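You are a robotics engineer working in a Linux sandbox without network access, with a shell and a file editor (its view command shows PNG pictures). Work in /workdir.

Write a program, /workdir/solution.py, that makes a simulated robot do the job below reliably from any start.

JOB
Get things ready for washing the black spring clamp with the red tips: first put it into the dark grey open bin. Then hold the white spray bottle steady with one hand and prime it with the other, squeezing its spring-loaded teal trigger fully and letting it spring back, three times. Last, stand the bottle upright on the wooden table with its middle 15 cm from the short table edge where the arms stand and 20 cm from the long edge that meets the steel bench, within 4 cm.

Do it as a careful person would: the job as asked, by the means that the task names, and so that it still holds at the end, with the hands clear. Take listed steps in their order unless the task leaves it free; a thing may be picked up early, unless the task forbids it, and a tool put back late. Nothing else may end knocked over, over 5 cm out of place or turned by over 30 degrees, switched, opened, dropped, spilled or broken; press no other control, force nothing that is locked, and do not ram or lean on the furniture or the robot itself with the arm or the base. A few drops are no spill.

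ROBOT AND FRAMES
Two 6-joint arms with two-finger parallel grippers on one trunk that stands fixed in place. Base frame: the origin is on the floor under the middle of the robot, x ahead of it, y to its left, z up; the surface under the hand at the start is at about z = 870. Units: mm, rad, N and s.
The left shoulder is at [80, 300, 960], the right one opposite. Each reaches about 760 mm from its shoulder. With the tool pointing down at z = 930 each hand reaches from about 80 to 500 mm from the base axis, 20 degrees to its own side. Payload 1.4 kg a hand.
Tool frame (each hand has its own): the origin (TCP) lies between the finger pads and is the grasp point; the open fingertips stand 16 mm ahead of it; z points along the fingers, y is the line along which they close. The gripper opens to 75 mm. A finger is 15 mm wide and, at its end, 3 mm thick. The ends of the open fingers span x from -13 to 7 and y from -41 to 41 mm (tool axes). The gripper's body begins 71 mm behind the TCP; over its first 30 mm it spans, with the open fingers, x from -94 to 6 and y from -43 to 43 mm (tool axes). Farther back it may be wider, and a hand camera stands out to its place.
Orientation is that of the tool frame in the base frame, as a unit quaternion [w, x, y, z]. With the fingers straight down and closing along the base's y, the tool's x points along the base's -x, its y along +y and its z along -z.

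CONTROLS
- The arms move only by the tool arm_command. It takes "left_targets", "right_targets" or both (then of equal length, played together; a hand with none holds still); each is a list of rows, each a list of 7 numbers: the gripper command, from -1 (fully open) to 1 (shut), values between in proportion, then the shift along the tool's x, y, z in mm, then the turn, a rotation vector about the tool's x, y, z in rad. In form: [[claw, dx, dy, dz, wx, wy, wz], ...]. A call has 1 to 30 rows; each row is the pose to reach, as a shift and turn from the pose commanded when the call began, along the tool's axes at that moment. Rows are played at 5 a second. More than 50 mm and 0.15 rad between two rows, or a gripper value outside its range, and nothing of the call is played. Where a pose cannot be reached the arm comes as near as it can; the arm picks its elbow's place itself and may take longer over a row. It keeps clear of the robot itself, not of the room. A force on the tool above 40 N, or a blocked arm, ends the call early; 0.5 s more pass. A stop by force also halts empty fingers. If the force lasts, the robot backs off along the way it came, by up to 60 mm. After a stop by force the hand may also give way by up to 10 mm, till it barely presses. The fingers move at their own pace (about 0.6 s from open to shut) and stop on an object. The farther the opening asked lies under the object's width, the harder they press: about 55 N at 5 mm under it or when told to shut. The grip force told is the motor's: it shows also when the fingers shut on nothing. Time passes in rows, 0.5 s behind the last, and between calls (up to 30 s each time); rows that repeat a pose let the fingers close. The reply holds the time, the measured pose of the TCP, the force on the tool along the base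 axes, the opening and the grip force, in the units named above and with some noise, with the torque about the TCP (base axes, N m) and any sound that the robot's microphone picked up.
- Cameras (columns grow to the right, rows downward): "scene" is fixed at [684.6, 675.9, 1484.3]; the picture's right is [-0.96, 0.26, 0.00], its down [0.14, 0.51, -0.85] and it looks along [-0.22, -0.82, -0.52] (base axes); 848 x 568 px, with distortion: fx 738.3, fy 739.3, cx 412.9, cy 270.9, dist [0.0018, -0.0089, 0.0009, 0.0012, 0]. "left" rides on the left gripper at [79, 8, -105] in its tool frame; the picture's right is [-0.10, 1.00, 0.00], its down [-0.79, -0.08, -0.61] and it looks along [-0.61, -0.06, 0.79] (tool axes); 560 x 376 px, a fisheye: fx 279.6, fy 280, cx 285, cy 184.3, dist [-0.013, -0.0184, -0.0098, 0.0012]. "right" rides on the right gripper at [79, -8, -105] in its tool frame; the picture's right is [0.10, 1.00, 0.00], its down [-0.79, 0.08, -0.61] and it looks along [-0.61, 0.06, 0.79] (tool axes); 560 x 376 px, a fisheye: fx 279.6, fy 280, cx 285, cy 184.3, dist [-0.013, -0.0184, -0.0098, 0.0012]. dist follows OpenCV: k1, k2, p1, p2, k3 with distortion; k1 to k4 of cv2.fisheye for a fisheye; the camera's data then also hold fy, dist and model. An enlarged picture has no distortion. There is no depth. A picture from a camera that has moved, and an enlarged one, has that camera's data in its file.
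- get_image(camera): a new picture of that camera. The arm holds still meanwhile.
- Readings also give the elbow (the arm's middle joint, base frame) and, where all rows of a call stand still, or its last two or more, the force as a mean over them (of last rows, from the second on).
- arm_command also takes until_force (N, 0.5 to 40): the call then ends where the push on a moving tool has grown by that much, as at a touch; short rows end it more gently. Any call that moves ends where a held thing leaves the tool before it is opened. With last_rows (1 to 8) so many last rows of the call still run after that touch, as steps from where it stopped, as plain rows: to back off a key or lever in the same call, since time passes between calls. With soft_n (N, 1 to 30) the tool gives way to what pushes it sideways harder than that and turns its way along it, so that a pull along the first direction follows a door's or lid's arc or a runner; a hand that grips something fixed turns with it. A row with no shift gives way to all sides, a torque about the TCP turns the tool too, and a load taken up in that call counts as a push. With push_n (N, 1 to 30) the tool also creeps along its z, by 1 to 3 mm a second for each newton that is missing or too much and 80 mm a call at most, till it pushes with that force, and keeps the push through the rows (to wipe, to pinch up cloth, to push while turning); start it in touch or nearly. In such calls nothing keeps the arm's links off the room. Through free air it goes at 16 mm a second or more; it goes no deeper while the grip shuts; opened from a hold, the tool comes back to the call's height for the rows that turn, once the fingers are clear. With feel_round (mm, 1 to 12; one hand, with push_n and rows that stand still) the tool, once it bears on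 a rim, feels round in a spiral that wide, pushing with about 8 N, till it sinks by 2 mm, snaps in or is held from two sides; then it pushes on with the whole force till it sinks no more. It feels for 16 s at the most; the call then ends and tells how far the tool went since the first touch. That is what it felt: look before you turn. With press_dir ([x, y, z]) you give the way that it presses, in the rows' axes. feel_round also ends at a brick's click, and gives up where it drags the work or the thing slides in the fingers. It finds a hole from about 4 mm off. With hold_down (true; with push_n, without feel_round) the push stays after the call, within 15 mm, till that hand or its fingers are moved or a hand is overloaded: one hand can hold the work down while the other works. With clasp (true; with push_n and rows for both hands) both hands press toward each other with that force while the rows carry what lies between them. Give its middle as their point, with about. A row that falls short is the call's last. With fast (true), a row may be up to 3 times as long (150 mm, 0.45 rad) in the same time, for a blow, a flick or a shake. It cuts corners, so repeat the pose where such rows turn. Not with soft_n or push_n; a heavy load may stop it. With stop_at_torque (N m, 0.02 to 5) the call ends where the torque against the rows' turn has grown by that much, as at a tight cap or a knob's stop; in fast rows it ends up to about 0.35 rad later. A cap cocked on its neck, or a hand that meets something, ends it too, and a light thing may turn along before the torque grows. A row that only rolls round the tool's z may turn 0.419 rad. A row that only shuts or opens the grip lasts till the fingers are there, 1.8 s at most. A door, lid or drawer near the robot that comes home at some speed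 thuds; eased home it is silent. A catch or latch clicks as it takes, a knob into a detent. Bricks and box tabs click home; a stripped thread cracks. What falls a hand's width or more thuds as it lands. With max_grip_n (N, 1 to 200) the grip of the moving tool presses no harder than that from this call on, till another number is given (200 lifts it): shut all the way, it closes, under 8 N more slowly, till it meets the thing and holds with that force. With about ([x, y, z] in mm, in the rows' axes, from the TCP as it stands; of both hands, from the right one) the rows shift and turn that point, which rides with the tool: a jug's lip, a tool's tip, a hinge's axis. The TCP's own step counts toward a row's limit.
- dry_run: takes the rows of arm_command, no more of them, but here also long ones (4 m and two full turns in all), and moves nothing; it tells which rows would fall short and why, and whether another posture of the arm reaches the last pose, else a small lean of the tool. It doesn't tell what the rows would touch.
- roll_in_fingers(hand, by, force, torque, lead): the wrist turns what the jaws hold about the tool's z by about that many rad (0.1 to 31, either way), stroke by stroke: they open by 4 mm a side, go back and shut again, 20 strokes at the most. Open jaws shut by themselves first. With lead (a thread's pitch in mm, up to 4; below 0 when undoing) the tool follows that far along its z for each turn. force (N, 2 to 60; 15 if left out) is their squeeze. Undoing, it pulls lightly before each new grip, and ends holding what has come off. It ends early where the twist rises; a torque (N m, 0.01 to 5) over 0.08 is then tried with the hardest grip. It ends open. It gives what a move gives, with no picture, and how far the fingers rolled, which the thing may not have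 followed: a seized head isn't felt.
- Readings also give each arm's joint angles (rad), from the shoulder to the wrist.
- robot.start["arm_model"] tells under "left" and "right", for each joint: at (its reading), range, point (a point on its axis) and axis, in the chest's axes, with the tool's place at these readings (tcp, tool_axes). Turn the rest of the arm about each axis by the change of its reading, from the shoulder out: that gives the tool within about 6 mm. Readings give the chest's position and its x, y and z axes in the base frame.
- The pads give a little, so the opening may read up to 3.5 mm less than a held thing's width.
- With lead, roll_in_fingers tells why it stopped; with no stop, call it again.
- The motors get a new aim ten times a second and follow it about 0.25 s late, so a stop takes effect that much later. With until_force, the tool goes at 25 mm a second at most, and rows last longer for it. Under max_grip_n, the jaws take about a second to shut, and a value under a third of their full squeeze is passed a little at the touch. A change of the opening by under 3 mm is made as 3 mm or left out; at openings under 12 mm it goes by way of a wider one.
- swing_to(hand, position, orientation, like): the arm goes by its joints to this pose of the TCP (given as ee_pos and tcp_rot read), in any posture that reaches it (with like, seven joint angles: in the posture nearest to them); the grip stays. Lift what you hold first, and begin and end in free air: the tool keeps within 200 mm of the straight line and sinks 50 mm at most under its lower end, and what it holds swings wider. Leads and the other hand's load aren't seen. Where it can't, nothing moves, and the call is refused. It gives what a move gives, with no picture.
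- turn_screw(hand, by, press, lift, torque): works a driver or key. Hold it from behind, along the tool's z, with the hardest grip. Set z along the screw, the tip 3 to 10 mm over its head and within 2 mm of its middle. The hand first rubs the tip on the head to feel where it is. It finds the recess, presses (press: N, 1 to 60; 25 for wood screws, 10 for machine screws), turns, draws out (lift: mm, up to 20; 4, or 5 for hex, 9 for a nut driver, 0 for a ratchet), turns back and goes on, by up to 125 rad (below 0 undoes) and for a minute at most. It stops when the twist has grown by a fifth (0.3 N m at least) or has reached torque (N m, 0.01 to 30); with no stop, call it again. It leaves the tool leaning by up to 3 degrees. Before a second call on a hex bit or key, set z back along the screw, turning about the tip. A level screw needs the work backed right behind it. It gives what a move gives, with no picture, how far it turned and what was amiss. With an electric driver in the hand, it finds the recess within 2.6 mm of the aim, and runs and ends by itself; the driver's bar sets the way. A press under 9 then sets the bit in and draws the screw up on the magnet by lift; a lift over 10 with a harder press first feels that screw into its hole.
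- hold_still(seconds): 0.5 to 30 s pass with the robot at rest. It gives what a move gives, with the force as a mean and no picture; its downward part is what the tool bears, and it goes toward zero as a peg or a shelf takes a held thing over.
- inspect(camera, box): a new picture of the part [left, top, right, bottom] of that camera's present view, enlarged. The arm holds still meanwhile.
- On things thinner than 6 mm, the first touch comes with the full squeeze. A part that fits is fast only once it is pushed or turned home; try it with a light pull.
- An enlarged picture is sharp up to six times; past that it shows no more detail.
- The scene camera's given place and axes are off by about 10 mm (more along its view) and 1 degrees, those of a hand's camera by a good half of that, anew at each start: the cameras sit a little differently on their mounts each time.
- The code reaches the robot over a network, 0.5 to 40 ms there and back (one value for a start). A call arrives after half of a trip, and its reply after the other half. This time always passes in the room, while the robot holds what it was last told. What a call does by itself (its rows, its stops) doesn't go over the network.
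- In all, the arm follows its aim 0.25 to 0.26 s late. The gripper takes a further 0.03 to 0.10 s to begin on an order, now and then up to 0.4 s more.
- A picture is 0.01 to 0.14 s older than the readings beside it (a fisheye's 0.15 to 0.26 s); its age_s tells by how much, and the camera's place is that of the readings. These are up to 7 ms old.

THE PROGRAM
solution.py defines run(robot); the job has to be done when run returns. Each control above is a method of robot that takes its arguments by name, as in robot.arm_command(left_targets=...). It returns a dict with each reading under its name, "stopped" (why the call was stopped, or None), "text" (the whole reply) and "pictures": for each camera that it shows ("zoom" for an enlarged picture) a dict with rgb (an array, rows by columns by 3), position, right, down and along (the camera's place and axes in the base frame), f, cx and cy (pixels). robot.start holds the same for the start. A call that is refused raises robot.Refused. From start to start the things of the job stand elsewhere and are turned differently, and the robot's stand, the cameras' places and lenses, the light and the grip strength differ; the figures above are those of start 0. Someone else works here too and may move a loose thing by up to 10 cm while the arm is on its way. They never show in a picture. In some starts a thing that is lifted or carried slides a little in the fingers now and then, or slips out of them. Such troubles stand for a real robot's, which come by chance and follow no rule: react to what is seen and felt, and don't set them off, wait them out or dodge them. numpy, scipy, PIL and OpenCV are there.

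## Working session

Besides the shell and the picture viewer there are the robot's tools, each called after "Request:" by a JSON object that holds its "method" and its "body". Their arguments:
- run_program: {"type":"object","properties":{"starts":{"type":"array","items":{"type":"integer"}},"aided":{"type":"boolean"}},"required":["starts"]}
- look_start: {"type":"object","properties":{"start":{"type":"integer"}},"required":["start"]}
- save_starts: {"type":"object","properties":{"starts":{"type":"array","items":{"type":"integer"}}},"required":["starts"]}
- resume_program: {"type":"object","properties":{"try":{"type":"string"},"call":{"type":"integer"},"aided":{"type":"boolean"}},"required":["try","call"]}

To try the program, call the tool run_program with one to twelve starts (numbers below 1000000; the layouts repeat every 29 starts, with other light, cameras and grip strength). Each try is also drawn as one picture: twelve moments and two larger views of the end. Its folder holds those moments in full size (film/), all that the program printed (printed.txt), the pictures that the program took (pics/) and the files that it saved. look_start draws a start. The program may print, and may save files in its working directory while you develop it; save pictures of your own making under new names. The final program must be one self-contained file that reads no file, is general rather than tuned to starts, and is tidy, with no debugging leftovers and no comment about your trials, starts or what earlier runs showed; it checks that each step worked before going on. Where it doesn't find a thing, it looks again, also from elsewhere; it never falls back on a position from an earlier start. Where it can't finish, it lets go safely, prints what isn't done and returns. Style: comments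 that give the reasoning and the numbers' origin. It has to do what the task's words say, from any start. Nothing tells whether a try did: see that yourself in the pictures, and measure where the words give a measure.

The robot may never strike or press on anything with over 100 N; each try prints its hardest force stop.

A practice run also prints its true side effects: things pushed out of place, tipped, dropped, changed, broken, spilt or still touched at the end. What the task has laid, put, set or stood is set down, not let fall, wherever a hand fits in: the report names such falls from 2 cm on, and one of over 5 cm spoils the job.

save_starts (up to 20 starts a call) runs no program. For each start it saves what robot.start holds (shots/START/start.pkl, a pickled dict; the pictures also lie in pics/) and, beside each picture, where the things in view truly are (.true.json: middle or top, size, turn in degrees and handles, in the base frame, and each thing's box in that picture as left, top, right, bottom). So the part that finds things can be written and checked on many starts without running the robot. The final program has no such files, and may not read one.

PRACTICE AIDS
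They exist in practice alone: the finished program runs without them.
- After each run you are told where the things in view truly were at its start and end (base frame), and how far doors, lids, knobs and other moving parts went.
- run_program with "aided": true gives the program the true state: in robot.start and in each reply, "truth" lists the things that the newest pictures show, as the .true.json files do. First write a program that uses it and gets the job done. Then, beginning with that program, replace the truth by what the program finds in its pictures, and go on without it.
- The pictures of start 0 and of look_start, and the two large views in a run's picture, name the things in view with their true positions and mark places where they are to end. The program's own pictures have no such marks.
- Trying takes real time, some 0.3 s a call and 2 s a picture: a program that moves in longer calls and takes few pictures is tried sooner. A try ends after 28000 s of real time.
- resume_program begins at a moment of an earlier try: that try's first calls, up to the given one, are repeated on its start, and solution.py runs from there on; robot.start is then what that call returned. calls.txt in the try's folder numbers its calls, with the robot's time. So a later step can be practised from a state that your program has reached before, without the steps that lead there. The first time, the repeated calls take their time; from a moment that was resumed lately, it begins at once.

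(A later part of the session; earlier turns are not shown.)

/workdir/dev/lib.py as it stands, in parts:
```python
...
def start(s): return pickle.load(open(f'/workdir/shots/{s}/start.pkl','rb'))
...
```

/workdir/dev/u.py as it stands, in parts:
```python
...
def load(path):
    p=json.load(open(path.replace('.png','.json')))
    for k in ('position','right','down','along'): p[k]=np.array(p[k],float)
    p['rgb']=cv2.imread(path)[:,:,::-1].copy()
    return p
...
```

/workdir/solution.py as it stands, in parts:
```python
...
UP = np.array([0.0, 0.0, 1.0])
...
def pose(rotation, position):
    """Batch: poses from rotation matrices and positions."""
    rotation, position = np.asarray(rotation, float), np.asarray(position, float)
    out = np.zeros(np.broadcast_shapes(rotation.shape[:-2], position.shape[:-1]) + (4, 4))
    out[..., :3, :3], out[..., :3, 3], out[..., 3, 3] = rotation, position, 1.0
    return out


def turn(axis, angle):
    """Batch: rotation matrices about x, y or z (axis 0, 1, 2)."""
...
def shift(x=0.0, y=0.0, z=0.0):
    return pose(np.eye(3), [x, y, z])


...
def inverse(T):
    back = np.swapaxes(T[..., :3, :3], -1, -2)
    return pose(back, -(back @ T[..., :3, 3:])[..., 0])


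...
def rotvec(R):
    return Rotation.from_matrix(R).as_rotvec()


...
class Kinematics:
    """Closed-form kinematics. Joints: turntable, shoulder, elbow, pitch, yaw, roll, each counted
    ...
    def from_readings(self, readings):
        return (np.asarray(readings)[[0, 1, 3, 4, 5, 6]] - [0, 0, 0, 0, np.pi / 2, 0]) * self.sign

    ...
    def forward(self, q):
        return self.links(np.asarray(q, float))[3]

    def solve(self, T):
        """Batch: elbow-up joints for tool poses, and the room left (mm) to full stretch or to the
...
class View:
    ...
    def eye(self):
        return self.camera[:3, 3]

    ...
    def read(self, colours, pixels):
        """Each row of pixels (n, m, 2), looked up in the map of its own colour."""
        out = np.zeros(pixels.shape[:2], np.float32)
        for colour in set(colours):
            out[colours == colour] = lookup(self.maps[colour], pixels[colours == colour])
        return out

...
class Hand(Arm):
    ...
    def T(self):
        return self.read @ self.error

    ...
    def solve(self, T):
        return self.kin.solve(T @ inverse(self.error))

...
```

Request:
{"method": "run_program", "body": {"starts": [3], "aided": true}}

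```text
start 3: the program ran to its end; ended at 103 s after 48 calls; force stops 0; side effects: spray is still touched; picture: runs/013_start3/film.png
truly, at the start (base frame, mm): spring clamp middle [691.0, 270.0, 879.0], turned 80.0 degrees; parts bin middle [563.0, 101.0, 910.0], turned -136.0 degrees; spray bottle middle [668.0, -120.0, 1005.0], turned 0.0 degrees; spray bottle trigger middle [631.0, -120.0, 1095.0], turned to -0.0 degrees (shut 0.0, open 20.0); work table middle [2000.0, 140.0, 435.0], turned 0.0 degrees; hold-down block middle [560.0, 275.0, 900.0], turned 10.0 degrees; routing jig middle [570.0, 555.0, 895.0], turned -2.0 degrees; hold-down block middle [750.0, 360.0, 900.0], turned 170.0 degrees; parts tub middle [795.0, 250.0, 895.0], turned 3.0 degrees; hex key middle [819.0, -336.0, 872.0], turned 0.0 degrees; wood screw middle [812.0, -235.0, 873.0], turned 30.0 degrees; hex nut middle [820.0, -270.0, 874.0], turned 20.0 degrees; hex nut middle [817.0, -200.0, 874.0], turned 0.0 degrees; wood screw middle [825.0, -360.0, 873.0], turned 4.0 degrees
truly, at the end (base frame, mm): spring clamp middle [567.0, 96.0, 883.0], turned 99.0 degrees; parts bin middle [565.0, 96.0, 910.0], turned -136.0 degrees; spray bottle middle [657.0, -124.0, 1007.0], turned 0.0 degrees; spray bottle trigger middle [625.0, -122.0, 1099.0], turned to -0.0 degrees (shut 0.0, open 20.0); work table middle [2000.0, 140.0, 435.0], turned 0.0 degrees; hold-down block middle [560.0, 275.0, 900.0], turned 10.0 degrees; hex nut middle [817.0, -200.0, 874.0], turned 0.0 degrees; wood screw middle [812.0, -235.0, 873.0], turned 30.0 degrees; routing jig middle [570.0, 555.0, 895.0], turned -2.0 degrees; hex nut middle [820.0, -270.0, 874.0], turned 20.0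 degrees; serving board middle [960.0, -103.0, 984.0], turned -1.0 degrees; serving board middle [958.0, -101.0, 966.0], turned -1.0 degrees; serving board middle [958.0, -102.0, 949.0], turned -1.0 degrees; serving board middle [958.0, -102.0, 931.0], turned -1.0 degrees; hex key middle [819.0, -336.0, 872.0], turned 0.0 degrees; hold-down block middle [750.0, 360.0, 900.0], turned 170.0 degrees
truly, parts that move: spray bottle trigger turns from 0 (shut) to 20 (open) degrees: -0 at the start, -0 to -0 on the way, -0 at the end
EXC ^^^^^^^^^^
  File "solution.py", line 780, in send
    raise Failed(reply["stopped"])
<run_path>.Failed: stopped in row 9 (right hand): the arm was blocked; the commanded pose is now the measured one
```

```bash
cd /workdir; sed -n '/LAY_CLAMP/,$p' runs/013_start3/log.txt | grep -v "^ look.*scene None" | awk '/TAKE_BOTTLE/{b=1} !(b && /spring clamp/)'
```

```text
LAY_CLAMP
     truth spring clamp [[694.0, 262.0, 939.0], 73.0, 5]
     truth spray bottle [[668.0, -120.0, 1005.0], 0.0, 0]
 load 6 0.61 [0.5 0.8 1.5] [ 4.6  1.4 -1. ] w 42.9 [690 272 931|79 -5 -2]
 release 0 fall 47 [532 93 936|179 40 180] [0. 0. 0.] [0. 0. 0.]
     truth spring clamp [[558.0, 98.0, 1051.0], 98.0, 13]
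     truth spray bottle [[668.0, -120.0, 1005.0], 0.0, 0]
   l #22 move 248 [524 97 1049|-175 52 -171] miss [-0.7  0.3 -0.8] [0.1 0.  0. ] F [-4.  3. -2.] w 42.9
     truth spring clamp [[558.0, 98.0, 1051.0], 98.0, 13]
     truth spray bottle [[668.0, -120.0, 1005.0], 0.0, 0]
 load 7 0.71 [-3.   1.7  1.5] [6.4 0.1 0.9] w 42.9 [551 106 1039|106 -5 -9]
     truth spring clamp [[558.0, 98.0, 1051.0], 98.0, 13]
     truth spray bottle [[668.0, -120.0, 1005.0], 0.0, 0]
 look 8 left bin bo 88/383 bi 84/198 tu 92/166 bl 95/40 bl 97/87 err [-5.7 -4.   2.6] [ 3.2 -1.7  0.7] [558 97 870|46 0 -0]
 release 0 fall 49 [533 89 936|179 40 180] [0. 0. 0.] [0. 0. 0.]
     truth spring clamp [[563.0, 93.0, 1025.0], 98.0, 9]
     truth spray bottle [[668.0, -120.0, 1005.0], 0.0, 0]
   l #25 move 24 [528 91 1030|-176 50 -173] miss [-1.2  0.3  4.8] [-0.3 -0.5 -0.3] F [-3.  0. -1.] w 42.9
     truth spring clamp [[563.0, 93.0, 1025.0], 98.0, 9]
     truth spray bottle [[668.0, -120.0, 1005.0], 0.0, 0]
 load 9 0.72 [-1.5  0.2 -0.5] [-2.7  0.5  0.1] w 42.9 [553 100 1019|106 -4 -6]
     truth spring clamp [[563.0, 93.0, 1025.0], 98.0, 9]
     truth spray bottle [[668.0, -120.0, 1005.0], 0.0, 0]
 look 10 left bin bo 88/392 bi 76/251 tu 90/140 bl 98/54 bl 99/88 err [-6.4 -4.4  1.3] [ 3.2 -1.8 -0.1] [557 98 870|45 0 -0]
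 release 0 fall 48 [533 89 936|179 40 180] [0. 0. 0.] [0. 0. 0.]
     truth spring clamp [[565.0, 95.0, 1015.0], 99.0, 8]
     truth spray bottle [[668.0, -120.0, 1005.0], 0.0, 0]
   l #28 move 10 [530 92 1018|-177 49 -174] miss [-0.2  1.1 -1.4] [0.2 0.  0.3] F [-5.  3. -2.] w 42.9
     truth spring clamp [[576.0, 93.0, 947.0], 99.0, 13]
     truth spray bottle [[668.0, -120.0, 1005.0], 0.0, 0]
   l #29 move 70 [540 89 950|-180 42 -179] miss [ 7.2 -2.  16.4] [-1.  -2.4  0.2] F [-3.  2.  2.] w 42.5
     truth spring clamp [[577.0, 93.0, 943.0], 98.0, 18]
     truth spray bottle [[668.0, -120.0, 1005.0], 0.0, 0]
   l #30 move 6 [540 89 944|-180 41 -179] miss [ 6.6 -0.7  8.1] [-0.6 -2.   0.4] F [-4.  1.  3.] w 42.4
     truth spring clamp [[572.0, 94.0, 933.0], 97.0, 24]
     truth spray bottle [[668.0, -120.0, 1005.0], 0.0, 0]
   l #31 move 12 [535 90 933|179 40 180] miss [ 1.9  0.7 -2.8] [0.5 0.1 0.1] F [-2.  0.  2.] w 42.2
     truth spring clamp [[564.0, 95.0, 927.0], 96.0, 22]
     truth spray bottle [[668.0, -120.0, 1005.0], 0.0, 0]
   l #32 move 9 [527 91 929|178 38 180] miss [-6.8  1.2 -6.4] [ 0.4  1.9 -0.5] F [ 5. -3.  2.] w 42.2
     truth spring clamp [[567.0, 96.0, 883.0], 99.0, 0]
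     truth spray bottle [[668.0, -120.0, 1005.0], 0.0, 0]
   l #33 grip [55.] w 55.2 gf 0.0 shift [ 1.5 -1.1  1.7] [-0.1 -0.6 -0. ] R [421.0, -290.9, 1032.7]
     truth spring clamp [[567.0, 96.0, 883.0], 99.0, 0]
     truth spray bottle [[668.0, -120.0, 1005.0], 0.0, 0]
   l #34 move 104 [520 93 1034|-177 49 -173] miss [-3.3  0.4 -5.8] [ 0.2  1.1 -0.2] F [ 3. -1. -1.] w 55.2
PARK
     truth spring clamp [[567.0, 96.0, 883.0], 99.0, 0]
     truth spray bottle [[668.0, -120.0, 1005.0], 0.0, 0]
   l #35 move 236 [410 301 1032|180 16 180] miss [0.2 0.8 2.5] [ 0.1 -0.7  0. ] F [ 2. -0.  0.] w 55.2
TAKE_BOTTLE
 head 3 [665 -123 1121|-178 72 -180] [0.   0.32 0.  ]
     truth spray bottle [[668.0, -120.0, 1005.0], 0.0, 0]
   r #36 grip [75.] w 74.9 gf 0.0 shift [-0.4 -0.8 -0.4] [ 0.3 -0.1 -0.2] R [421.2, -291.0, 1032.7]
     truth spray bottle [[668.0, -120.0, 1005.0], 0.0, 0]
   r #37 move 264 [569 -126 1152|-178 72 180] miss [-0.9 -0.8 -0.6] [ 0.   0.1 -0. ] F [-6. -3. -5.] w 74.9
     truth spray bottle [[668.0, -120.0, 1005.0], 0.0, 0]
 look 11 right bottle bo 74/224 tu 97/63 err [ -0.6 -10.1 -12.6] [-3.4  2.3  1.6] [668 -126 870|-179 -0 0]
 head 3 [661 -126 1121|-179 71 -180] [0.   0.33 0.  ]
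     truth spray bottle [[668.0, -120.0, 1005.0], 0.0, 0]
   r #39 move 64 [633 -127 1131|-179 71 180] miss [-0.3 -0.7  0.6] [0.1 0.1 0.1] F [-1.  0. -1.] w 74.9
     truth spray bottle [[668.0, -120.0, 1005.0], 0.0, 0]
 look 12 right bottle bo 78/214 tu 90/29 err [  0.9  -6.7 -12.6] [-3.5  2.2  2.1] [666 -127 870|-179 -0 0]
 head 2 [660 -127 1121|-179 70 -180] [0.   0.34 0.13]
     truth spray bottle [[668.0, -120.0, 1005.0], 0.0, 0]
   r #41 move 26 [659 -126 1121|-180 70 179] miss [-1.1  0.6  0.4] [ 0.3 -0.1  0.3] F [-6. -2. -3.] w 74.9
     truth spray bottle [[668.0, -120.0, 1005.0], 0.0, 0]
   r #42 grip [ 0 10] w 24.1 gf 12.1 shift [ 2.  -0.1 -3.3] [ 0.   0.6 -0.2] R [660.1, -119.5, 1130.8]
     truth spray bottle [[668.0, -120.0, 1005.0], 0.0, 0]
   r #43 grip [  0 200] w 23.9 gf 59.1 shift [0.  0.2 0. ] [0. 0. 0.] R [660.1, -119.3, 1130.8]
     truth spray bottle [[668.0, -120.0, 1005.0], 0.0, 0]
 load 13 0.88 [1.  0.1 0.4] [-0.2 -0.4  0.5] w 23.9 [667 -126 870|-179 0 0]
 spot 2 [532 -163 870|-166 0 0] -0.26
CARRY_BOTTLE
     truth spray bottle [[666.0, -120.0, 1006.0], 0.0, 2]
   r #45 move 3 [662 -125 1120|-178 68 -179] miss [  2.    0.9 -18.1] [-0.7  2.   0.1] F [-8. -3. -2.] w 23.9
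     truth spray bottle [[658.0, -122.0, 1007.0], 0.0, 3]
   r #46 move 6 [656 -126 1122|-178 67 -179] miss [ -3.7   0.1 -15.9] [-0.9  2.9  0.2] F [ 0.  0. -6.] w 23.9
     truth spray bottle [[653.0, -124.0, 1007.0], 0.0, 4]
   r #47 move 4 [653 -129 1123|-177 66 -178] miss [ -6.4  -3.2 -15.3] [-1.3  3.6  0. ] F [ -7.  -3. -10.] w 23.9
   STOPPED stopped in row 9 (right hand): the arm was blocked; the commanded pose is now the measured one
     truth spray bottle [[657.0, -124.0, 1007.0], 0.0, 4]
 run
    try: _run(_Robot(robot))
         ~~~~^^^^^^^^^^^^^^^
  File "solution.py", line 1457, in run
    job.carry_bottle(spot)
    ~~~~~~~~~~~~~~~~^^^^^^
  File "solution.py", line 1492, in g
    r=f(self,*a,**k)
  File "solution.py", line 1402, in carry_bottle
    hand.glide(lifted, 6)
    ~~~~~~~~~~^^^^^^^^^^^
  File "solution.py", line 885, in glide
    self.follow(self.joints(blend(self.T, T, np.linspace(0, 1, 20)[1:])), pace)
    ~~~~~~~~~~~^^^^^^^^^^^^^^^^^^^^^^^^^^^^^^^^^^^^^^^^^^^^^^^^^^^^^^^^^^^^^^^^
  File "solution.py", line 1492, in g
    r=f(self,*a,**k)
  File "solution.py", line 807, in follow
    self.send(np.array(aims + aims[-1:] * 2))
    ~~~~~~~~~^^^^^^^^^^^^^^^^^^^^^^^^^^^^^^^^
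  File "solution.py", line 780, in send
    raise Failed(reply["stopped"])
<run_path>.Failed: stopped in row 9 (right hand): the arm was blocked; the commanded pose is now the measured one

cpu 17
```

```bash
cd /workdir
cat > dev/x_lift.py <<'E'

def run(robot):
    r=robot.start;np.set_printoptions(suppress=True,linewidth=200);f=open('log.txt','w')
    def rd(r):
        w,x,y,z=r['right_tcp_rot'];return pose(Rotation.from_quat([x,y,z,w]).as_matrix(),r['right_ee_pos'])
    T0=rd(r);q0=np.array(r['right_joint angles']);print(list(r),np.degrees(q0).round(1),file=f)
    up=T0[:3,:3].T@UP
    for k in range(10):
        rows=[[1,*(up*s),0,0,0] for s in (4,8,12,12,12,12)]
        r=robot.arm_command(right_targets=rows);T=rd(r)
        t=[(t['centre'],t.get('tilt')) for t in r.get('truth') or [] if t['name']=='spray bottle']
        print(12*(k+1),(T-T0)[:3,3].round(1),np.degrees(rotvec(T[:3,:3]@T0[:3,:3].T)).round(1),np.degrees(np.array(r['right_joint angles'])-q0)[[1,3,4]].round(1),r['right_force'],r['right_wrist_torque'],t,r['stopped'],file=f)
    print(r['text'],file=f)
E
cat dev/src/[0-9]*.py dev/x_lift.py > solution.py
```

```text
(no output)
```

Request:
{"method": "resume_program", "body": {"try": "013_start3", "call": 43, "aided": true}}

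```text
start 3: the program ran to its end; ended at 105 s after 10 calls; force stops 0; side effects: spray is still touched; picture: runs/014_start3/film.png
truly, at the start (base frame, mm): spring clamp middle [691.0, 270.0, 879.0], turned 80.0 degrees; parts bin middle [563.0, 101.0, 910.0], turned -136.0 degrees; spray bottle middle [668.0, -120.0, 1005.0], turned 0.0 degrees; spray bottle trigger middle [631.0, -120.0, 1095.0], turned to -0.0 degrees (shut 0.0, open 20.0); work table middle [2000.0, 140.0, 435.0], turned 0.0 degrees; hold-down block middle [560.0, 275.0, 900.0], turned 10.0 degrees; routing jig middle [570.0, 555.0, 895.0], turned -2.0 degrees; hold-down block middle [750.0, 360.0, 900.0], turned 170.0 degrees; parts tub middle [795.0, 250.0, 895.0], turned 3.0 degrees; hex key middle [819.0, -336.0, 872.0], turned 0.0 degrees; wood screw middle [812.0, -235.0, 873.0], turned 30.0 degrees; hex nut middle [820.0, -270.0, 874.0], turned 20.0 degrees; hex nut middle [817.0, -200.0, 874.0], turned 0.0 degrees; wood screw middle [825.0, -360.0, 873.0], turned 4.0 degrees
truly, at the end (base frame, mm): spring clamp middle [567.0, 96.0, 883.0], turned 99.0 degrees; parts bin middle [565.0, 96.0, 910.0], turned -136.0 degrees; spray bottle middle [647.0, -125.0, 1009.0], turned 1.0 degrees; spray bottle trigger middle [620.0, -123.0, 1102.0], turned to -0.0 degrees (shut 0.0, open 20.0); work table middle [2000.0, 140.0, 435.0], turned 0.0 degrees; hold-down block middle [560.0, 275.0, 900.0], turned 10.0 degrees; hex nut middle [817.0, -200.0, 874.0], turned 0.0 degrees; wood screw middle [812.0, -235.0, 873.0], turned 30.0 degrees; routing jig middle [570.0, 555.0, 895.0], turned -2.0 degrees; hex nut middle [820.0, -270.0, 874.0], turned 20.0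 degrees; serving board middle [960.0, -103.0, 984.0], turned -1.0 degrees; serving board middle [958.0, -101.0, 966.0], turned -1.0 degrees; serving board middle [958.0, -102.0, 949.0], turned -1.0 degrees; hex key middle [819.0, -336.0, 872.0], turned 0.0 degrees; serving board middle [958.0, -102.0, 931.0], turned -1.0 degrees; hold-down block middle [750.0, 360.0, 900.0], turned 170.0 degrees
truly, parts that move: spray bottle trigger turns from 0 (shut) to 20 (open) degrees: -0 at the start, -0 to -0 on the way, -0 at the end
```

```bash
cd /workdir; d=$(ls -d runs/* | tail -1); echo $d; cut -c1-420 $d/log.txt
```

```text
runs/014_start3
['stopped', 'text', 'time_s', 'left_ee_pos', 'left_tcp_rot', 'left_force', 'left_mean force', 'left_wrist_torque', 'left_width', 'left_grip_force', 'left_joint angles', 'left_elbow', 'right_ee_pos', 'right_tcp_rot', 'right_force', 'right_mean force', 'right_wrist_torque', 'right_width', 'right_grip_force', 'right_joint angles', 'right_elbow', "right joints allow a turn about the tool's z of", 'chest position', 'chest
12 [1.6 0.  1.2] [-0.2  0.7  0.1] [ 1.7 -3.8  2.8] [-7.0, -3.0, -6.8] [0.07, -0.5, -0.05] [([668.0, -120.0, 1005.0], 1)] None
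24 [0.3 0.1 2.7] [-0.7  2.7  0.3] [  4.5 -10.7   9. ] [-8.1, -2.8, -8.4] [0.09, -0.49, -0.03] [([662.0, -121.0, 1007.0], 3)] None
36 [0.5 0.  4.6] [-1.2  4.1  0.3] [  8.4 -19.6  15.4] [-8.5, -2.7, -9.9] [0.08, -0.52, -0.04] [([659.0, -122.0, 1008.0], 4)] None
48 [-0.3  0.6  7.9] [-1.4  4.8  0.4] [ 13.3 -30.6  22.2] [-1.4, 0.4, -4.5] [0.13, -0.28, 0.0] [([653.0, -124.0, 1008.0], 5)] None
60 [ -2.3  -0.2 -11.2] [-2.7  7.9  0.4] [ 16.4 -34.6  26.7] [3.7, 1.9, -4.2] [0.0, 0.11, -0.03] [([649.0, -125.0, 1008.0], 6)] None
72 [-4.7 -1.   4.5] [-1.9  6.3  0.4] [ 15.5 -35.5  26.6] [1.6, -0.1, -3.5] [0.0, 0.19, -0.04] [([647.0, -125.0, 1009.0], 6)] None
84 [-4.7 -0.7  8.6] [-1.8  5.8  0.6] [ 15.2 -35.5  26.3] [1.5, 1.3, -4.6] [0.01, 0.23, -0.02] [([647.0, -125.0, 1009.0], 6)] None
96 [-5.  -0.5  8.7] [-1.8  5.8  0.6] [ 14.9 -34.9  26. ] [2.5, 1.1, -4.2] [0.06, -0.05, 0.02] [([647.0, -125.0, 1009.0], 6)] None
108 [-5.1 -0.4  8.8] [-1.7  5.8  0.6] [ 14.8 -34.7  25.9] [3.0, 1.0, -4.3] [0.07, -0.18, 0.02] [([647.0, -125.0, 1009.0], 6)] None
120 [-5.1 -0.6  9. ] [-1.8  5.8  0.6] [ 14.9 -35.   26.1] [3.8, 1.1, -5.1] [0.04, -0.19, -0.01] [([647.0, -125.0, 1009.0], 6)] None
time_s: 104.7
left_ee_pos: [414.5, 305.7, 1028.9]
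left_tcp_rot: [0.127, -0.02, 0.992, -0.02]
left_force: [2.6, -0.7, 0.8]
left_wrist_torque: [0.03, -0.04, 0.01]
left_width: 55.2
left_grip_force: 0.1
left_joint angles: [-0.037, 0.274, 0.0, 1.304, 1.311, 1.529, 0.009]
left_elbow: [151.0, 303.0, 1214.2]
right_ee_pos: [655.0, -119.9, 1139.7]
right_tcp_rot: [0.547, 0.015, 0.837, 0.009]
right_force: [3.8, 1.1, -5.1]
right_wrist_torque: [0.04, -0.19, -0.01]
right_width: 23.9
right_grip_force: 59.0
right_joint angles: [0.37, 0.904, 0.0, 0.246, 0.86, 1.909, 0.19]
right_elbow: [272.0, -218.0, 1123.2]
right hand out of reach, approached as far as the arm can: row 2 (row 2: the arm is stretched; short by 5.0 mm and 0.0 rad)
right joints allow a turn about the tool's z of: [1.745, 0.0]
chest position: [0.2, -0.1, 959.8]
chest axes: [[1.0, 0.0, -0.0001], [0.0, 1.0, 0.0], [0.0001, 0.0, 1.0]]
```

```bash
cd /workdir; python3 - <<'E'
exec(open('/workdir/dev/lib.py').read())
K=Kinematics(start(3),'right')
q1=K.from_readings([0.37,0.904,0,0.246,0.86,1.909,0.19]);q0=q1-np.radians([0,14.9,-35,26.1,0,0]);T0=K.forward(q0);print(np.degrees(q0).round(1),T0[:3,3].round())
for h,d in ((12,[1.7,-3.8,2.8]),(24,[4.5,-10.7,9]),(36,[8.4,-19.6,15.4]),(48,[13.3,-30.6,22.2])):
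    q,r=K.solve(shift(z=h)@T0);print(h,round(r),np.degrees(q-q0)[1:4].round(1),'sag',(d-np.degrees(q-q0)[1:4]).round(1))
E
grep -n "truth" -A12 runs/013_start3/printed.txt | head -5; python3 - <<'E'
import json
for t in json.load(open('/workdir/shots/3/pics/000_scene.true.json'))['things'][:4]: print(t)
E
cat > dev/x_lift.py <<'E'

def run(robot):
    r=robot.start;np.set_printoptions(suppress=True,linewidth=200);f=open('log.txt','w')
    def rd(r):
        w,x,y,z=r['right_tcp_rot'];return pose(Rotation.from_quat([x,y,z,w]).as_matrix(),r['right_ee_pos'])
    K=Kinematics(dict(r,arm_model=MODEL),'right');T0=rd(r);q0=K.solve(T0)[0];aim=q0.copy()
    for k in list(range(1,9))+[6,4,2]:
        new=q0-np.radians([0,1.5*k,0.5*min(k,4),0.5*min(k,4),0,0])
        st=inverse(K.forward(aim))@K.forward(aim+np.array([.25,.5,.75,1,1,1])[:,None]*(new-aim));aim=new
        r=robot.arm_command(right_targets=np.c_[np.ones(6),st[:,:3,3],rotvec(st[:,:3,:3])].tolist());T=rd(r)
        t=[(t['centre'],t.get('tilt')) for t in r.get('truth') or [] if t['name']=='spray bottle']
        print(k,(K.forward(aim)-T0)[:3,3].round(),(T-T0)[:3,3].round(1),np.degrees(rotvec(T[:3,:3]@T0[:3,:3].T)).round(1),np.degrees(K.solve(T)[0]-aim).round(1),r['right_force'],t,r['stopped'],file=f)
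        if r['stopped']: break
E
python3 - <<'E'
import pickle
st=pickle.load(open('/workdir/shots/3/start.pkl','rb'))
open('/workdir/dev/x_model.py','w').write('\nMODEL=%r\n'%(st['arm_model'],))
E
cat dev/src/[0-9]*.py dev/x_model.py dev/x_lift.py > solution.py
```

```text
[21.2 36.9 49.1 23.2 19.4 10.9] [ 660. -118. 1130.]
12 17 [ 1.6 -5.7  4. ] sag [ 0.1  1.9 -1.2]
24 10 [  4.1 -12.8   8.8] sag [0.4 2.1 0.2]
36 2 [  8.6 -24.2  15.7] sag [-0.2  4.6 -0.3]
48 -5 [ 13.  -35.3  22.4] sag [ 0.3  4.7 -0.2]
{'name': 'spring clamp', 'centre': [691.0, 270.0, 879.0], 'size': [66.0, 122.0, 18.0], 'yaw': 80.0, 'tilt': 0, 'foot_top_z': [870.0, 888.0], 'box': [289, 461, 381, 502]}
{'name': 'parts bin', 'centre': [563.0, 101.0, 910.0], 'size': [150.0, 140.0, 80.0], 'yaw': -136.0, 'tilt': 0, 'foot_top_z': [870.0, 950.0], 'box': [336, 317, 456, 437]}
{'name': 'spray bottle', 'centre': [668.0, -120.0, 1005.0], 'size': [111.0, 58.0, 270.0], 'yaw': 0.0, 'tilt': 0, 'foot_top_z': [870.0, 1140.0], 'box': [283, 184, 349, 335]}
{'name': 'spray bottle trigger', 'centre': [631.0, -120.0, 1095.0], 'handles': [[624.0, -120.0, 1090.0]], 'moves': 'turns', 'axis': [0.0, -1.0, 0.0], 'pivot': [635.0, -120.0, 1118.0], 'now': -0.0, 'shut_open': [0.0, 20.0], 'box': [328, 201, 338, 226]}
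```

Request:
{"method": "resume_program", "body": {"try": "013_start3", "call": 43, "aided": true}}

```text
start 3: the program ran to its end; ended at 101 s after 4 calls; force stops 0; side effects: spray is still touched; picture: runs/015_start3/film.png
truly, at the start (base frame, mm): spring clamp middle [691.0, 270.0, 879.0], turned 80.0 degrees; parts bin middle [563.0, 101.0, 910.0], turned -136.0 degrees; spray bottle middle [668.0, -120.0, 1005.0], turned 0.0 degrees; spray bottle trigger middle [631.0, -120.0, 1095.0], turned to -0.0 degrees (shut 0.0, open 20.0); work table middle [2000.0, 140.0, 435.0], turned 0.0 degrees; hold-down block middle [560.0, 275.0, 900.0], turned 10.0 degrees; routing jig middle [570.0, 555.0, 895.0], turned -2.0 degrees; hold-down block middle [750.0, 360.0, 900.0], turned 170.0 degrees; parts tub middle [795.0, 250.0, 895.0], turned 3.0 degrees; hex key middle [819.0, -336.0, 872.0], turned 0.0 degrees; wood screw middle [812.0, -235.0, 873.0], turned 30.0 degrees; hex nut middle [820.0, -270.0, 874.0], turned 20.0 degrees; hex nut middle [817.0, -200.0, 874.0], turned 0.0 degrees; wood screw middle [825.0, -360.0, 873.0], turned 4.0 degrees
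truly, at the end (base frame, mm): spring clamp middle [567.0, 96.0, 883.0], turned 99.0 degrees; parts bin middle [565.0, 96.0, 910.0], turned -136.0 degrees; spray bottle middle [651.0, -125.0, 1006.0], turned 0.0 degrees; spray bottle trigger middle [618.0, -124.0, 1098.0], turned to -0.0 degrees (shut 0.0, open 20.0); work table middle [2000.0, 140.0, 435.0], turned 0.0 degrees; hold-down block middle [560.0, 275.0, 900.0], turned 10.0 degrees; hex nut middle [817.0, -200.0, 874.0], turned 0.0 degrees; wood screw middle [812.0, -235.0, 873.0], turned 30.0 degrees; routing jig middle [570.0, 555.0, 895.0], turned -2.0 degrees; hex nut middle [820.0, -270.0, 874.0], turned 20.0 degrees; serving board middle [960.0, -103.0, 984.0], turned -1.0 degrees; serving board middle [958.0, -101.0, 966.0], turned -1.0 degrees; serving board middle [958.0, -102.0, 949.0], turned -1.0 degrees; hex key middle [819.0, -336.0, 872.0], turned 0.0 degrees; serving board middle [958.0, -102.0, 931.0], turned -1.0 degrees; hold-down block middle [750.0, 360.0, 900.0], turned 170.0 degrees
truly, parts that move: spray bottle trigger turns from 0 (shut) to 20 (open) degrees: -0 at the start, -0 to -0 on the way, -0 at the end
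```

```bash
cd /workdir; d=$(ls -d runs/* | tail -1); echo $d; cut -c1-320 $d/log.txt
```

```text
runs/015_start3
1 [-3. -1. 22.] [-1.1  0.   1.4] [ 0.1 -0.   0.1] [ 0.   1.2  0.6  0.6 -0.1  0.1] [2.7, 0.7, -0.6] [([667.0, -120.0, 1005.0], 0)] None
2 [-7. -3. 43.] [-2.1 -1.6  2.5] [0.  0.2 0.2] [-0.1  2.5  1.1  1.5 -0.3 -0. ] [0.3, 0.7, -5.9] [([665.0, -121.0, 1005.0], 0)] None
3 [-12.  -5.  64.] [-5.2 -2.4  4. ] [-0.   0.6  0.4] [-0.2  3.4  1.8  2.8 -0.7 -0. ] [0.9, 0.8, -7.7] [([661.0, -122.0, 1006.0], 1)] None
4 [-17.  -7.  86.] [-12.6  -3.    1.5] [-0.3  2.3  0.5] [-0.   4.2  2.6  5.6 -0.7  0.3] [-2.5, -1.7, -3.0] [([651.0, -125.0, 1006.0], 2)] stopped in row 6 (right hand): the arm was blocked; the commanded pose is now the measured one
```

```bash
cd /workdir
cat > dev/x_lift.py <<'E'

def run(robot):
    r=robot.start;np.set_printoptions(suppress=True,linewidth=200);f=open('log.txt','w')
    def rd(r):
        w,x,y,z=r['right_tcp_rot'];return pose(Rotation.from_quat([x,y,z,w]).as_matrix(),r['right_ee_pos'])
    K=Kinematics(dict(r,arm_model=MODEL),'right');T0=rd(r);q0=K.solve(T0)[0];aim=q0.copy()
    def sag(q,F):
        J=(K.forward(q+1e-4*np.eye(6))[:,2,3]-K.forward(q)[2,3])/1e-4/1000
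        return -F*J/[80,80,80,20,20,20]
    def show(tag,r):
        T=rd(r);t=[(t['centre'],t.get('tilt'),t['foot_top_z']) for t in r.get('truth') or [] if t['name']=='spray bottle']
        print(tag,(K.forward(aim)-T0)[:3,3].round(),(T-T0)[:3,3].round(1),np.degrees(rotvec(T[:3,:3]@T0[:3,:3].T)).round(1),np.degrees(K.solve(T)[0]-aim).round(1),r['right_force'],t,r['stopped'],file=f)
    def go(T,F,n,hold=0):
        nonlocal aim
        q=K.solve(T)[0];new=q-sag(q,F)
        st=inverse(K.forward(aim))@K.forward(aim+np.r_[np.linspace(0,1,n+1)[1:],[1]*hold][:,None]*(new-aim));aim=new
        r=robot.arm_command(right_targets=np.c_[np.ones(len(st)),st[:,:3,3],rotvec(st[:,:3,:3])].tolist());show('go',r)
        if r['stopped']: aim=K.solve(rd(r))[0]
        show('  hold',robot.hold_still(seconds=1))
    go(shift(-25,0,25)@T0,9.5,10)
    go(shift(-60,-10,25)@T0,9.5,8)
    go(shift(-130,-30,25)@T0,9.5,10)
    go(shift(-130,-30,25)@T0,9.5,2,4)
    go(shift(-130,-30,0)@T0,0,15)
E
cat dev/src/[0-9]*.py dev/x_model.py dev/x_lift.py > solution.py
```

```text
(no output)
```

Request:
{"method": "resume_program", "body": {"try": "013_start3", "call": 43, "aided": true}}

```text
start 3: the program crashed; ended at 106 s after 7 calls; force stops 0; side effects: spray is still touched; picture: runs/016_start3/film.png
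truly, at the start (base frame, mm): spring clamp middle [691.0, 270.0, 879.0], turned 80.0 degrees; parts bin middle [563.0, 101.0, 910.0], turned -136.0 degrees; spray bottle middle [668.0, -120.0, 1005.0], turned 0.0 degrees; spray bottle trigger middle [631.0, -120.0, 1095.0], turned to -0.0 degrees (shut 0.0, open 20.0); work table middle [2000.0, 140.0, 435.0], turned 0.0 degrees; hold-down block middle [560.0, 275.0, 900.0], turned 10.0 degrees; routing jig middle [570.0, 555.0, 895.0], turned -2.0 degrees; hold-down block middle [750.0, 360.0, 900.0], turned 170.0 degrees; parts tub middle [795.0, 250.0, 895.0], turned 3.0 degrees; hex key middle [819.0, -336.0, 872.0], turned 0.0 degrees; wood screw middle [812.0, -235.0, 873.0], turned 30.0 degrees; hex nut middle [820.0, -270.0, 874.0], turned 20.0 degrees; hex nut middle [817.0, -200.0, 874.0], turned 0.0 degrees; wood screw middle [825.0, -360.0, 873.0], turned 4.0 degrees
truly, at the end (base frame, mm): spring clamp middle [567.0, 96.0, 883.0], turned 99.0 degrees; parts bin middle [565.0, 96.0, 910.0], turned -136.0 degrees; spray bottle middle [516.0, -158.0, 1008.0], turned 1.0 degrees; spray bottle trigger middle [486.0, -155.0, 1101.0], turned to -0.0 degrees (shut 0.0, open 20.0); work table middle [2000.0, 140.0, 435.0], turned 0.0 degrees; hold-down block middle [560.0, 275.0, 900.0], turned 10.0 degrees; routing jig middle [570.0, 555.0, 895.0], turned -2.0 degrees; hold-down block middle [750.0, 360.0, 900.0], turned 170.0 degrees; hex nut middle [817.0, -200.0, 874.0], turned 0.0 degrees; wood screw middle [812.0, -235.0, 873.0], turned 30.0 degrees; hex nut middle [820.0, -270.0, 874.0], turned 20.0 degrees; parts tub middle [800.0, 248.0, 895.0], turned 0.0 degrees; hex key middle [819.0,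 -336.0, 872.0], turned 0.0 degrees; wood screw middle [825.0, -360.0, 873.0], turned 4.0 degrees
truly, parts that move: spray bottle trigger turns from 0 (shut) to 20 (open) degrees: -0 at the start, -0 to -0 on the way, -0 at the end
Traceback (most recent call last):
  File "solution.py", line 1486, in run
    go(shift(-130,-30,25)@T0,9.5,2,4)
    ~~^^^^^^^^^^^^^^^^^^^^^^^^^^^^^^^
  File "solution.py", line 1480, in go
    r=robot.arm_command(right_targets=np.c_[np.ones(len(st)),st[:,:3,3],rotvec(st[:,:3,:3])].tolist());show('go',r)
Refused: row 1 steps farther than a row can; nothing moved
```

```bash
cd /workdir; d=$(ls -d runs/* | tail -1); echo $d; cut -c1-320 $d/log.txt
```

```text
runs/016_start3
go [-32.  -4. 109.] [-29.8  -5.1   2.2] [-1.1  4.4  0.6] [-0.6  4.1  4.3  8.6 -1.8  0. ] [-4.9, -2.4, -3.4] [([629.0, -129.0, 1008.0], 5, [868.0, 1147.0])] stopped in row 10 (right hand): the arm was blocked; the commanded pose is now the measured one
  hold [-30.  -5.   2.] [-29.7  -5.1   2.2] [-1.1  4.4  0.4] [ 0.   0.1 -0.2  0.1  0.2  0.1] [-3.7, -1.7, -2.8] [([629.0, -129.0, 1008.0], 5, [868.0, 1147.0])] None
go [-65. -13. 105.] [-71.7 -12.2   1.9] [-1.6  6.   0.9] [-0.1  4.   2.8 11.8 -1.8  0.3] [-0.7, -0.2, -2.7] [([583.0, -137.0, 1009.0], 6, [868.0, 1149.0])] stopped in row 8 (right hand): the arm was blocked; the commanded pose is now the measured one
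  hold [-72. -12.   2.] [-71.7 -12.1   1.9] [-1.7  6.   0.9] [ 0.1  0.1 -0.1  0.1  0.1 -0. ] [0.2, 0.1, -2.5] [([583.0, -137.0, 1009.0], 6, [868.0, 1149.0])] None
go [-132.  -32.   96.] [-140.9  -32.9    0.2] [-2.3  4.9  0.5] [ 0.1  3.   4.7  9.4 -0.9 -0.3] [-0.8, 0.1, -2.1] [([516.0, -159.0, 1008.0], 5, [868.0, 1148.0])] stopped in row 10 (right hand): the arm was blocked; the commanded pose is now the measured one
  hold [-141.  -33.    0.] [-140.9  -32.9    0.1] [-2.3  4.9  0.5] [ 0. -0.  0. -0.  0.  0.] [-1.1, 0.3, -1.2] [([516.0, -158.0, 1008.0], 5, [868.0, 1148.0])] None
```

```bash
cd /workdir
ls runs/016_start3 runs/016_start3/film; cat runs/016_start3/calls.txt | tail -10
```

```text
runs/016_start3:
calls.txt
film
film.png
log.txt
printed.txt
solution.py

runs/016_start3/film:
00_91s.png
01_91s.png
02_98s.png
03_98s.png
04_98s.png
05_98s.png
06_105s.png
07_105s.png
08_105s.png
09_105s.png
10_106s.png
11_106s.png
40 83.7 s get_image
41 86.0 s arm_command
42 91.3 s arm_command
43 93.2 s arm_command
44 96.2 s arm_command
45 97.7 s hold_still
46 100.3 s arm_command
47 101.9 s hold_still
48 104.9 s arm_command
49 106.4 s hold_still
```

```bash
cd /workdir; cat > dev/x_lift.py <<'E'

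def run(robot):
    r=robot.start;np.set_printoptions(suppress=True,linewidth=200);f=open('log.txt','w')
    def rd(r):
        w,x,y,z=r['right_tcp_rot'];return pose(Rotation.from_quat([x,y,z,w]).as_matrix(),r['right_ee_pos'])
    K=Kinematics(dict(r,arm_model=MODEL),'right');T0=rd(r);q0=K.solve(T0)[0];aim=q0.copy();ref=T0;claw=1
    def sag(q,F):
        J=(K.forward(q+1e-4*np.eye(6))[:,2,3]-K.forward(q)[2,3])/1e-4/1000
        return -F*J/[80,80,80,20,20,20]
    def play(tag,keys):
        nonlocal aim
        A=[];cur=aim
        for T,F,n in keys:
            q,room=K.solve(T);assert room>0,room;new=q-sag(q,F);u=np.linspace(0,1,n+1)[1:];A+=list(cur+(u*u*(3-2*u))[:,None]*(new-cur));cur=new
        st=inverse(K.forward(aim))@K.forward(np.array(A));aim=cur
        r=robot.arm_command(right_targets=np.c_[np.full(len(st),claw),st[:,:3,3],rotvec(st[:,:3,:3])].tolist())
        T=rd(r);t=[(t['centre'],t.get('tilt'),t['foot_top_z']) for t in r.get('truth') or [] if t['name']=='spray bottle'];U=keys[-1][0]
        print(tag,(T-U)[:3,3].round(1),np.degrees(rotvec(T[:3,:3]@U[:3,:3].T)).round(1),np.degrees(K.solve(T)[0]-aim).round(1),r['right_force'],r['right_wrist_torque'],r['right_width'],t,r['stopped'],file=f,flush=True)
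        if r['stopped']: aim=K.solve(rd(r))[0]
        return np.array(t[0][0])
    U=shift(-160,-60,0)@T0
    c=play('hop',[(shift(-5,0,10)@T0,9.5,7),(shift(0,0,10)@U,9.5,13),(U,0,10)])
    claw=-1;c=play('open',[(U,0,4)])
    V=pose(turn(1,np.radians(24))@T0[:3,:3],T0[:3,3]+[c[0]-668+3,c[1]+120,0]);print(K.solve(V)[1],np.degrees(K.solve(V)[0]),sag(K.solve(V)[0],9.5)*57.3,file=f)
    play('tilt',[(V,0,10),(V,0,2)]);claw=1;play('shut',[(V,0,5)])
    for F in (2,4,6,7,8,9,10,11,12,13,12,10,8,6,4): play(F,[(V,F,3),(V,F,3)])
E
cat dev/src/[0-9]*.py dev/x_model.py dev/x_lift.py > solution.py
```

```text
(no output)
```

Request:
{"method": "resume_program", "body": {"try": "013_start3", "call": 43, "aided": true}}

```text
start 3: the program ran to its end; ended at 132 s after 19 calls; force stops 0; side effects: spray is still touched; picture: runs/017_start3/film.png
truly, at the start (base frame, mm): spring clamp middle [691.0, 270.0, 879.0], turned 80.0 degrees; parts bin middle [563.0, 101.0, 910.0], turned -136.0 degrees; spray bottle middle [668.0, -120.0, 1005.0], turned 0.0 degrees; spray bottle trigger middle [631.0, -120.0, 1095.0], turned to -0.0 degrees (shut 0.0, open 20.0); work table middle [2000.0, 140.0, 435.0], turned 0.0 degrees; hold-down block middle [560.0, 275.0, 900.0], turned 10.0 degrees; routing jig middle [570.0, 555.0, 895.0], turned -2.0 degrees; hold-down block middle [750.0, 360.0, 900.0], turned 170.0 degrees; parts tub middle [795.0, 250.0, 895.0], turned 3.0 degrees; hex key middle [819.0, -336.0, 872.0], turned 0.0 degrees; wood screw middle [812.0, -235.0, 873.0], turned 30.0 degrees; hex nut middle [820.0, -270.0, 874.0], turned 20.0 degrees; hex nut middle [817.0, -200.0, 874.0], turned 0.0 degrees; wood screw middle [825.0,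 -360.0, 873.0], turned 4.0 degrees
truly, at the end (base frame, mm): spring clamp middle [567.0, 96.0, 883.0], turned 99.0 degrees; parts bin middle [565.0, 96.0, 910.0], turned -136.0 degrees; spray bottle middle [493.0, -184.0, 1006.0], turned 0.0 degrees; spray bottle trigger middle [459.0, -185.0, 1097.0], turned to -0.0 degrees (shut 0.0, open 20.0); work table middle [2000.0, 140.0, 435.0], turned 0.0 degrees; hold-down block middle [560.0, 275.0, 900.0], turned 10.0 degrees; routing jig middle [570.0, 555.0, 895.0], turned -2.0 degrees; hold-down block middle [750.0, 360.0, 900.0], turned 170.0 degrees; hex nut middle [817.0, -200.0, 874.0], turned 0.0 degrees; wood screw middle [812.0, -235.0, 873.0], turned 30.0 degrees; parts tub middle [800.0, 248.0, 895.0], turned 0.0 degrees; hex nut middle [820.0, -270.0, 874.0], turned 20.0 degrees; hex key middle [819.0, -336.0, 872.0], turned 0.0 degrees
truly, parts that move: spray bottle trigger turns from 0 (shut) to 20 (open) degrees: -0 at the start, -0 to -0 on the way, -0 at the end
```

```bash
cd /workdir; d=$(ls -d runs/* | tail -1); echo $d; cut -c1-230 $d/log.txt
```

```text
runs/017_start3
hop [-2.2 -2.6 -1.3] [-0.1  0.6  0.1] [-0.4 -0.4  0.2  0.8 -0.5 -0. ] [1.3, -0.2, 4.3] [-0.05, 0.36, 0.02] 23.9 [([505.0, -183.0, 1005.0], 0, [870.0, 1140.0])] None
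open [-1.9 -2.5 -1.4] [-0.2  0.3  0.1] [-0.3 -0.4  0.5  0.3 -0.4 -0.3] [-0.7, 0.0, 1.6] [0.0, 0.11, 0.0] 75.0 [([504.0, -182.0, 1005.0], 0, [870.0, 1140.0])] None
49.804116792151774 [18.56870824 13.64116947 64.52411917 55.26413972 13.67666513 16.49681832] [-0.          2.95300454  2.52926409  3.92528687 -0.50872372 -0.06036084]
tilt [ 0.4 -1.8  1. ] [-0.3 -0.5  0.3] [-0.2 -0.5  0.7 -0.7 -0.1 -0.7] [-2.9, -0.7, -3.5] [-0.01, -0.02, 0.03] 75.0 [([504.0, -182.0, 1005.0], 0, [870.0, 1140.0])] None
shut [ 0.  -1.7  0.6] [-0.1 -0.3  0.2] [-0.2 -0.5  0.7 -0.6 -0.2 -0.4] [-3.8, -1.1, 0.7] [-0.07, -0.06, -0.02] 23.9 [([504.0, -184.0, 1005.0], 0, [870.0, 1140.0])] None
2 [ 0.8 -2.1  1.2] [-0.  -0.2  0.3] [-0.4  0.5  0.6  0.6 -0.6 -0.6] [-4.7, -0.7, -3.0] [-0.03, -0.32, -0.04] 23.9 [([504.0, -184.0, 1005.0], 0, [870.0, 1140.0])] None
4 [ 0.8 -2.   1.9] [-0.1 -0.3  0.2] [-0.3  1.1  1.   1.5 -0.4 -0.5] [0.4, 0.4, -1.3] [-0.07, -0.21, 0.01] 23.9 [([504.0, -184.0, 1005.0], 0, [870.0, 1140.0])] None
6 [ 0.5 -2.   2.7] [ 0.  -0.4  0.2] [-0.3  1.7  1.4  2.4 -0.7 -0.5] [5.1, 3.1, 0.7] [-0.07, -0.04, -0.04] 23.9 [([504.0, -184.0, 1005.0], 0, [870.0, 1140.0])] None
7 [-1.2 -1.6  2.8] [-0.1  0.   0.3] [-0.2  2.1  1.2  3.6 -0.7 -0.5] [-2.6, -1.0, -6.0] [0.05, -0.25, 0.02] 23.9 [([502.0, -184.0, 1005.0], 1, [870.0, 1141.0])] None
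8 [-1.2 -1.7  3. ] [-0.1  0.   0.2] [-0.2  2.4  1.4  4.  -0.7 -0.4] [-0.6, -0.7, -5.7] [0.03, -0.25, -0.02] 23.9 [([502.0, -184.0, 1005.0], 1, [870.0, 1141.0])] None
9 [-1.2 -2.2  3.4] [-0.1 -0.1  0.2] [-0.3  2.6  1.9  4.2 -0.7 -0.4] [1.1, 1.3, -3.3] [0.04, -0.2, 0.0] 23.9 [([502.0, -185.0, 1005.0], 1, [870.0, 1141.0])] None
10 [-2.  -2.4  3.8] [-0.  -0.1  0.1] [-0.3  2.8  2.1  4.8 -0.7 -0.3] [5.0, 2.5, 0.1] [-0.04, -0.05, 0.0] 23.9 [([500.0, -185.0, 1005.0], 1, [870.0, 1141.0])] None
11 [-3.3 -2.3  4.1] [-0.2  0.   0.1] [-0.1  3.   2.4  5.5 -0.7 -0.4] [3.0, 0.4, -2.5] [0.06, -0.06, -0.02] 23.9 [([499.0, -185.0, 1006.0], 1, [870.0, 1141.0])] None
12 [-3.4 -2.5  5.2] [-0.1 -0.1  0.2] [-0.2  3.3  2.5  6.  -0.9 -0.4] [4.2, 1.3, -2.0] [0.03, -0.01, -0.02] 23.8 [([499.0, -185.0, 1006.0], 1, [870.0, 1142.0])] None
13 [-4.5 -3.3  8.6] [ 0.3 -0.4  0.1] [-0.4  3.2  2.6  6.5 -1.2 -0.3] [2.8, 1.1, -7.5] [0.04, 0.04, -0.06] 23.8 [([498.0, -184.0, 1009.0], 1, [874.0, 1145.0])] None
12 [-4.8 -2.6  8.1] [ 0.3 -0.2  0.1] [-0.3  3.   2.2  6.3 -1.1 -0.1] [2.4, 1.4, -7.5] [-0.01, 0.0, 0.01] 23.8 [([498.0, -184.0, 1009.0], 1, [874.0, 1145.0])] None
10 [-7.2 -2.3  4.7] [0.3 0.5 0.3] [-0.2  2.3  2.2  5.8 -1.2 -0.1] [1.6, 0.5, -6.0] [0.03, -0.04, 0.02] 23.8 [([494.0, -184.0, 1006.0], 1, [870.0, 1143.0])] None
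8 [-7.5 -2.6  3.7] [0.2 0.9 0.5] [-0.3  1.8  1.5  5.3 -1.4 -0.3] [3.6, 0.9, -1.3] [0.01, 0.16, 0.04] 23.8 [([493.0, -184.0, 1006.0], 2, [869.0, 1143.0])] None
6 [-7.5 -2.8  3. ] [0.2 0.9 0.4] [-0.4  1.1  1.3  4.3 -1.2 -0.2] [-2.0, -0.7, -4.5] [-0.03, 0.09, -0.03] 23.8 [([493.0, -184.0, 1006.0], 2, [869.0, 1143.0])] None
4 [-7.9 -2.   2.6] [0.1 0.9 0.4] [-0.2  0.4  0.9  3.4 -0.9 -0.1] [2.6, 1.3, 3.8] [-0.04, 0.28, 0.02] 23.8 [([493.0, -184.0, 1006.0], 2, [869.0, 1142.0])] None
```

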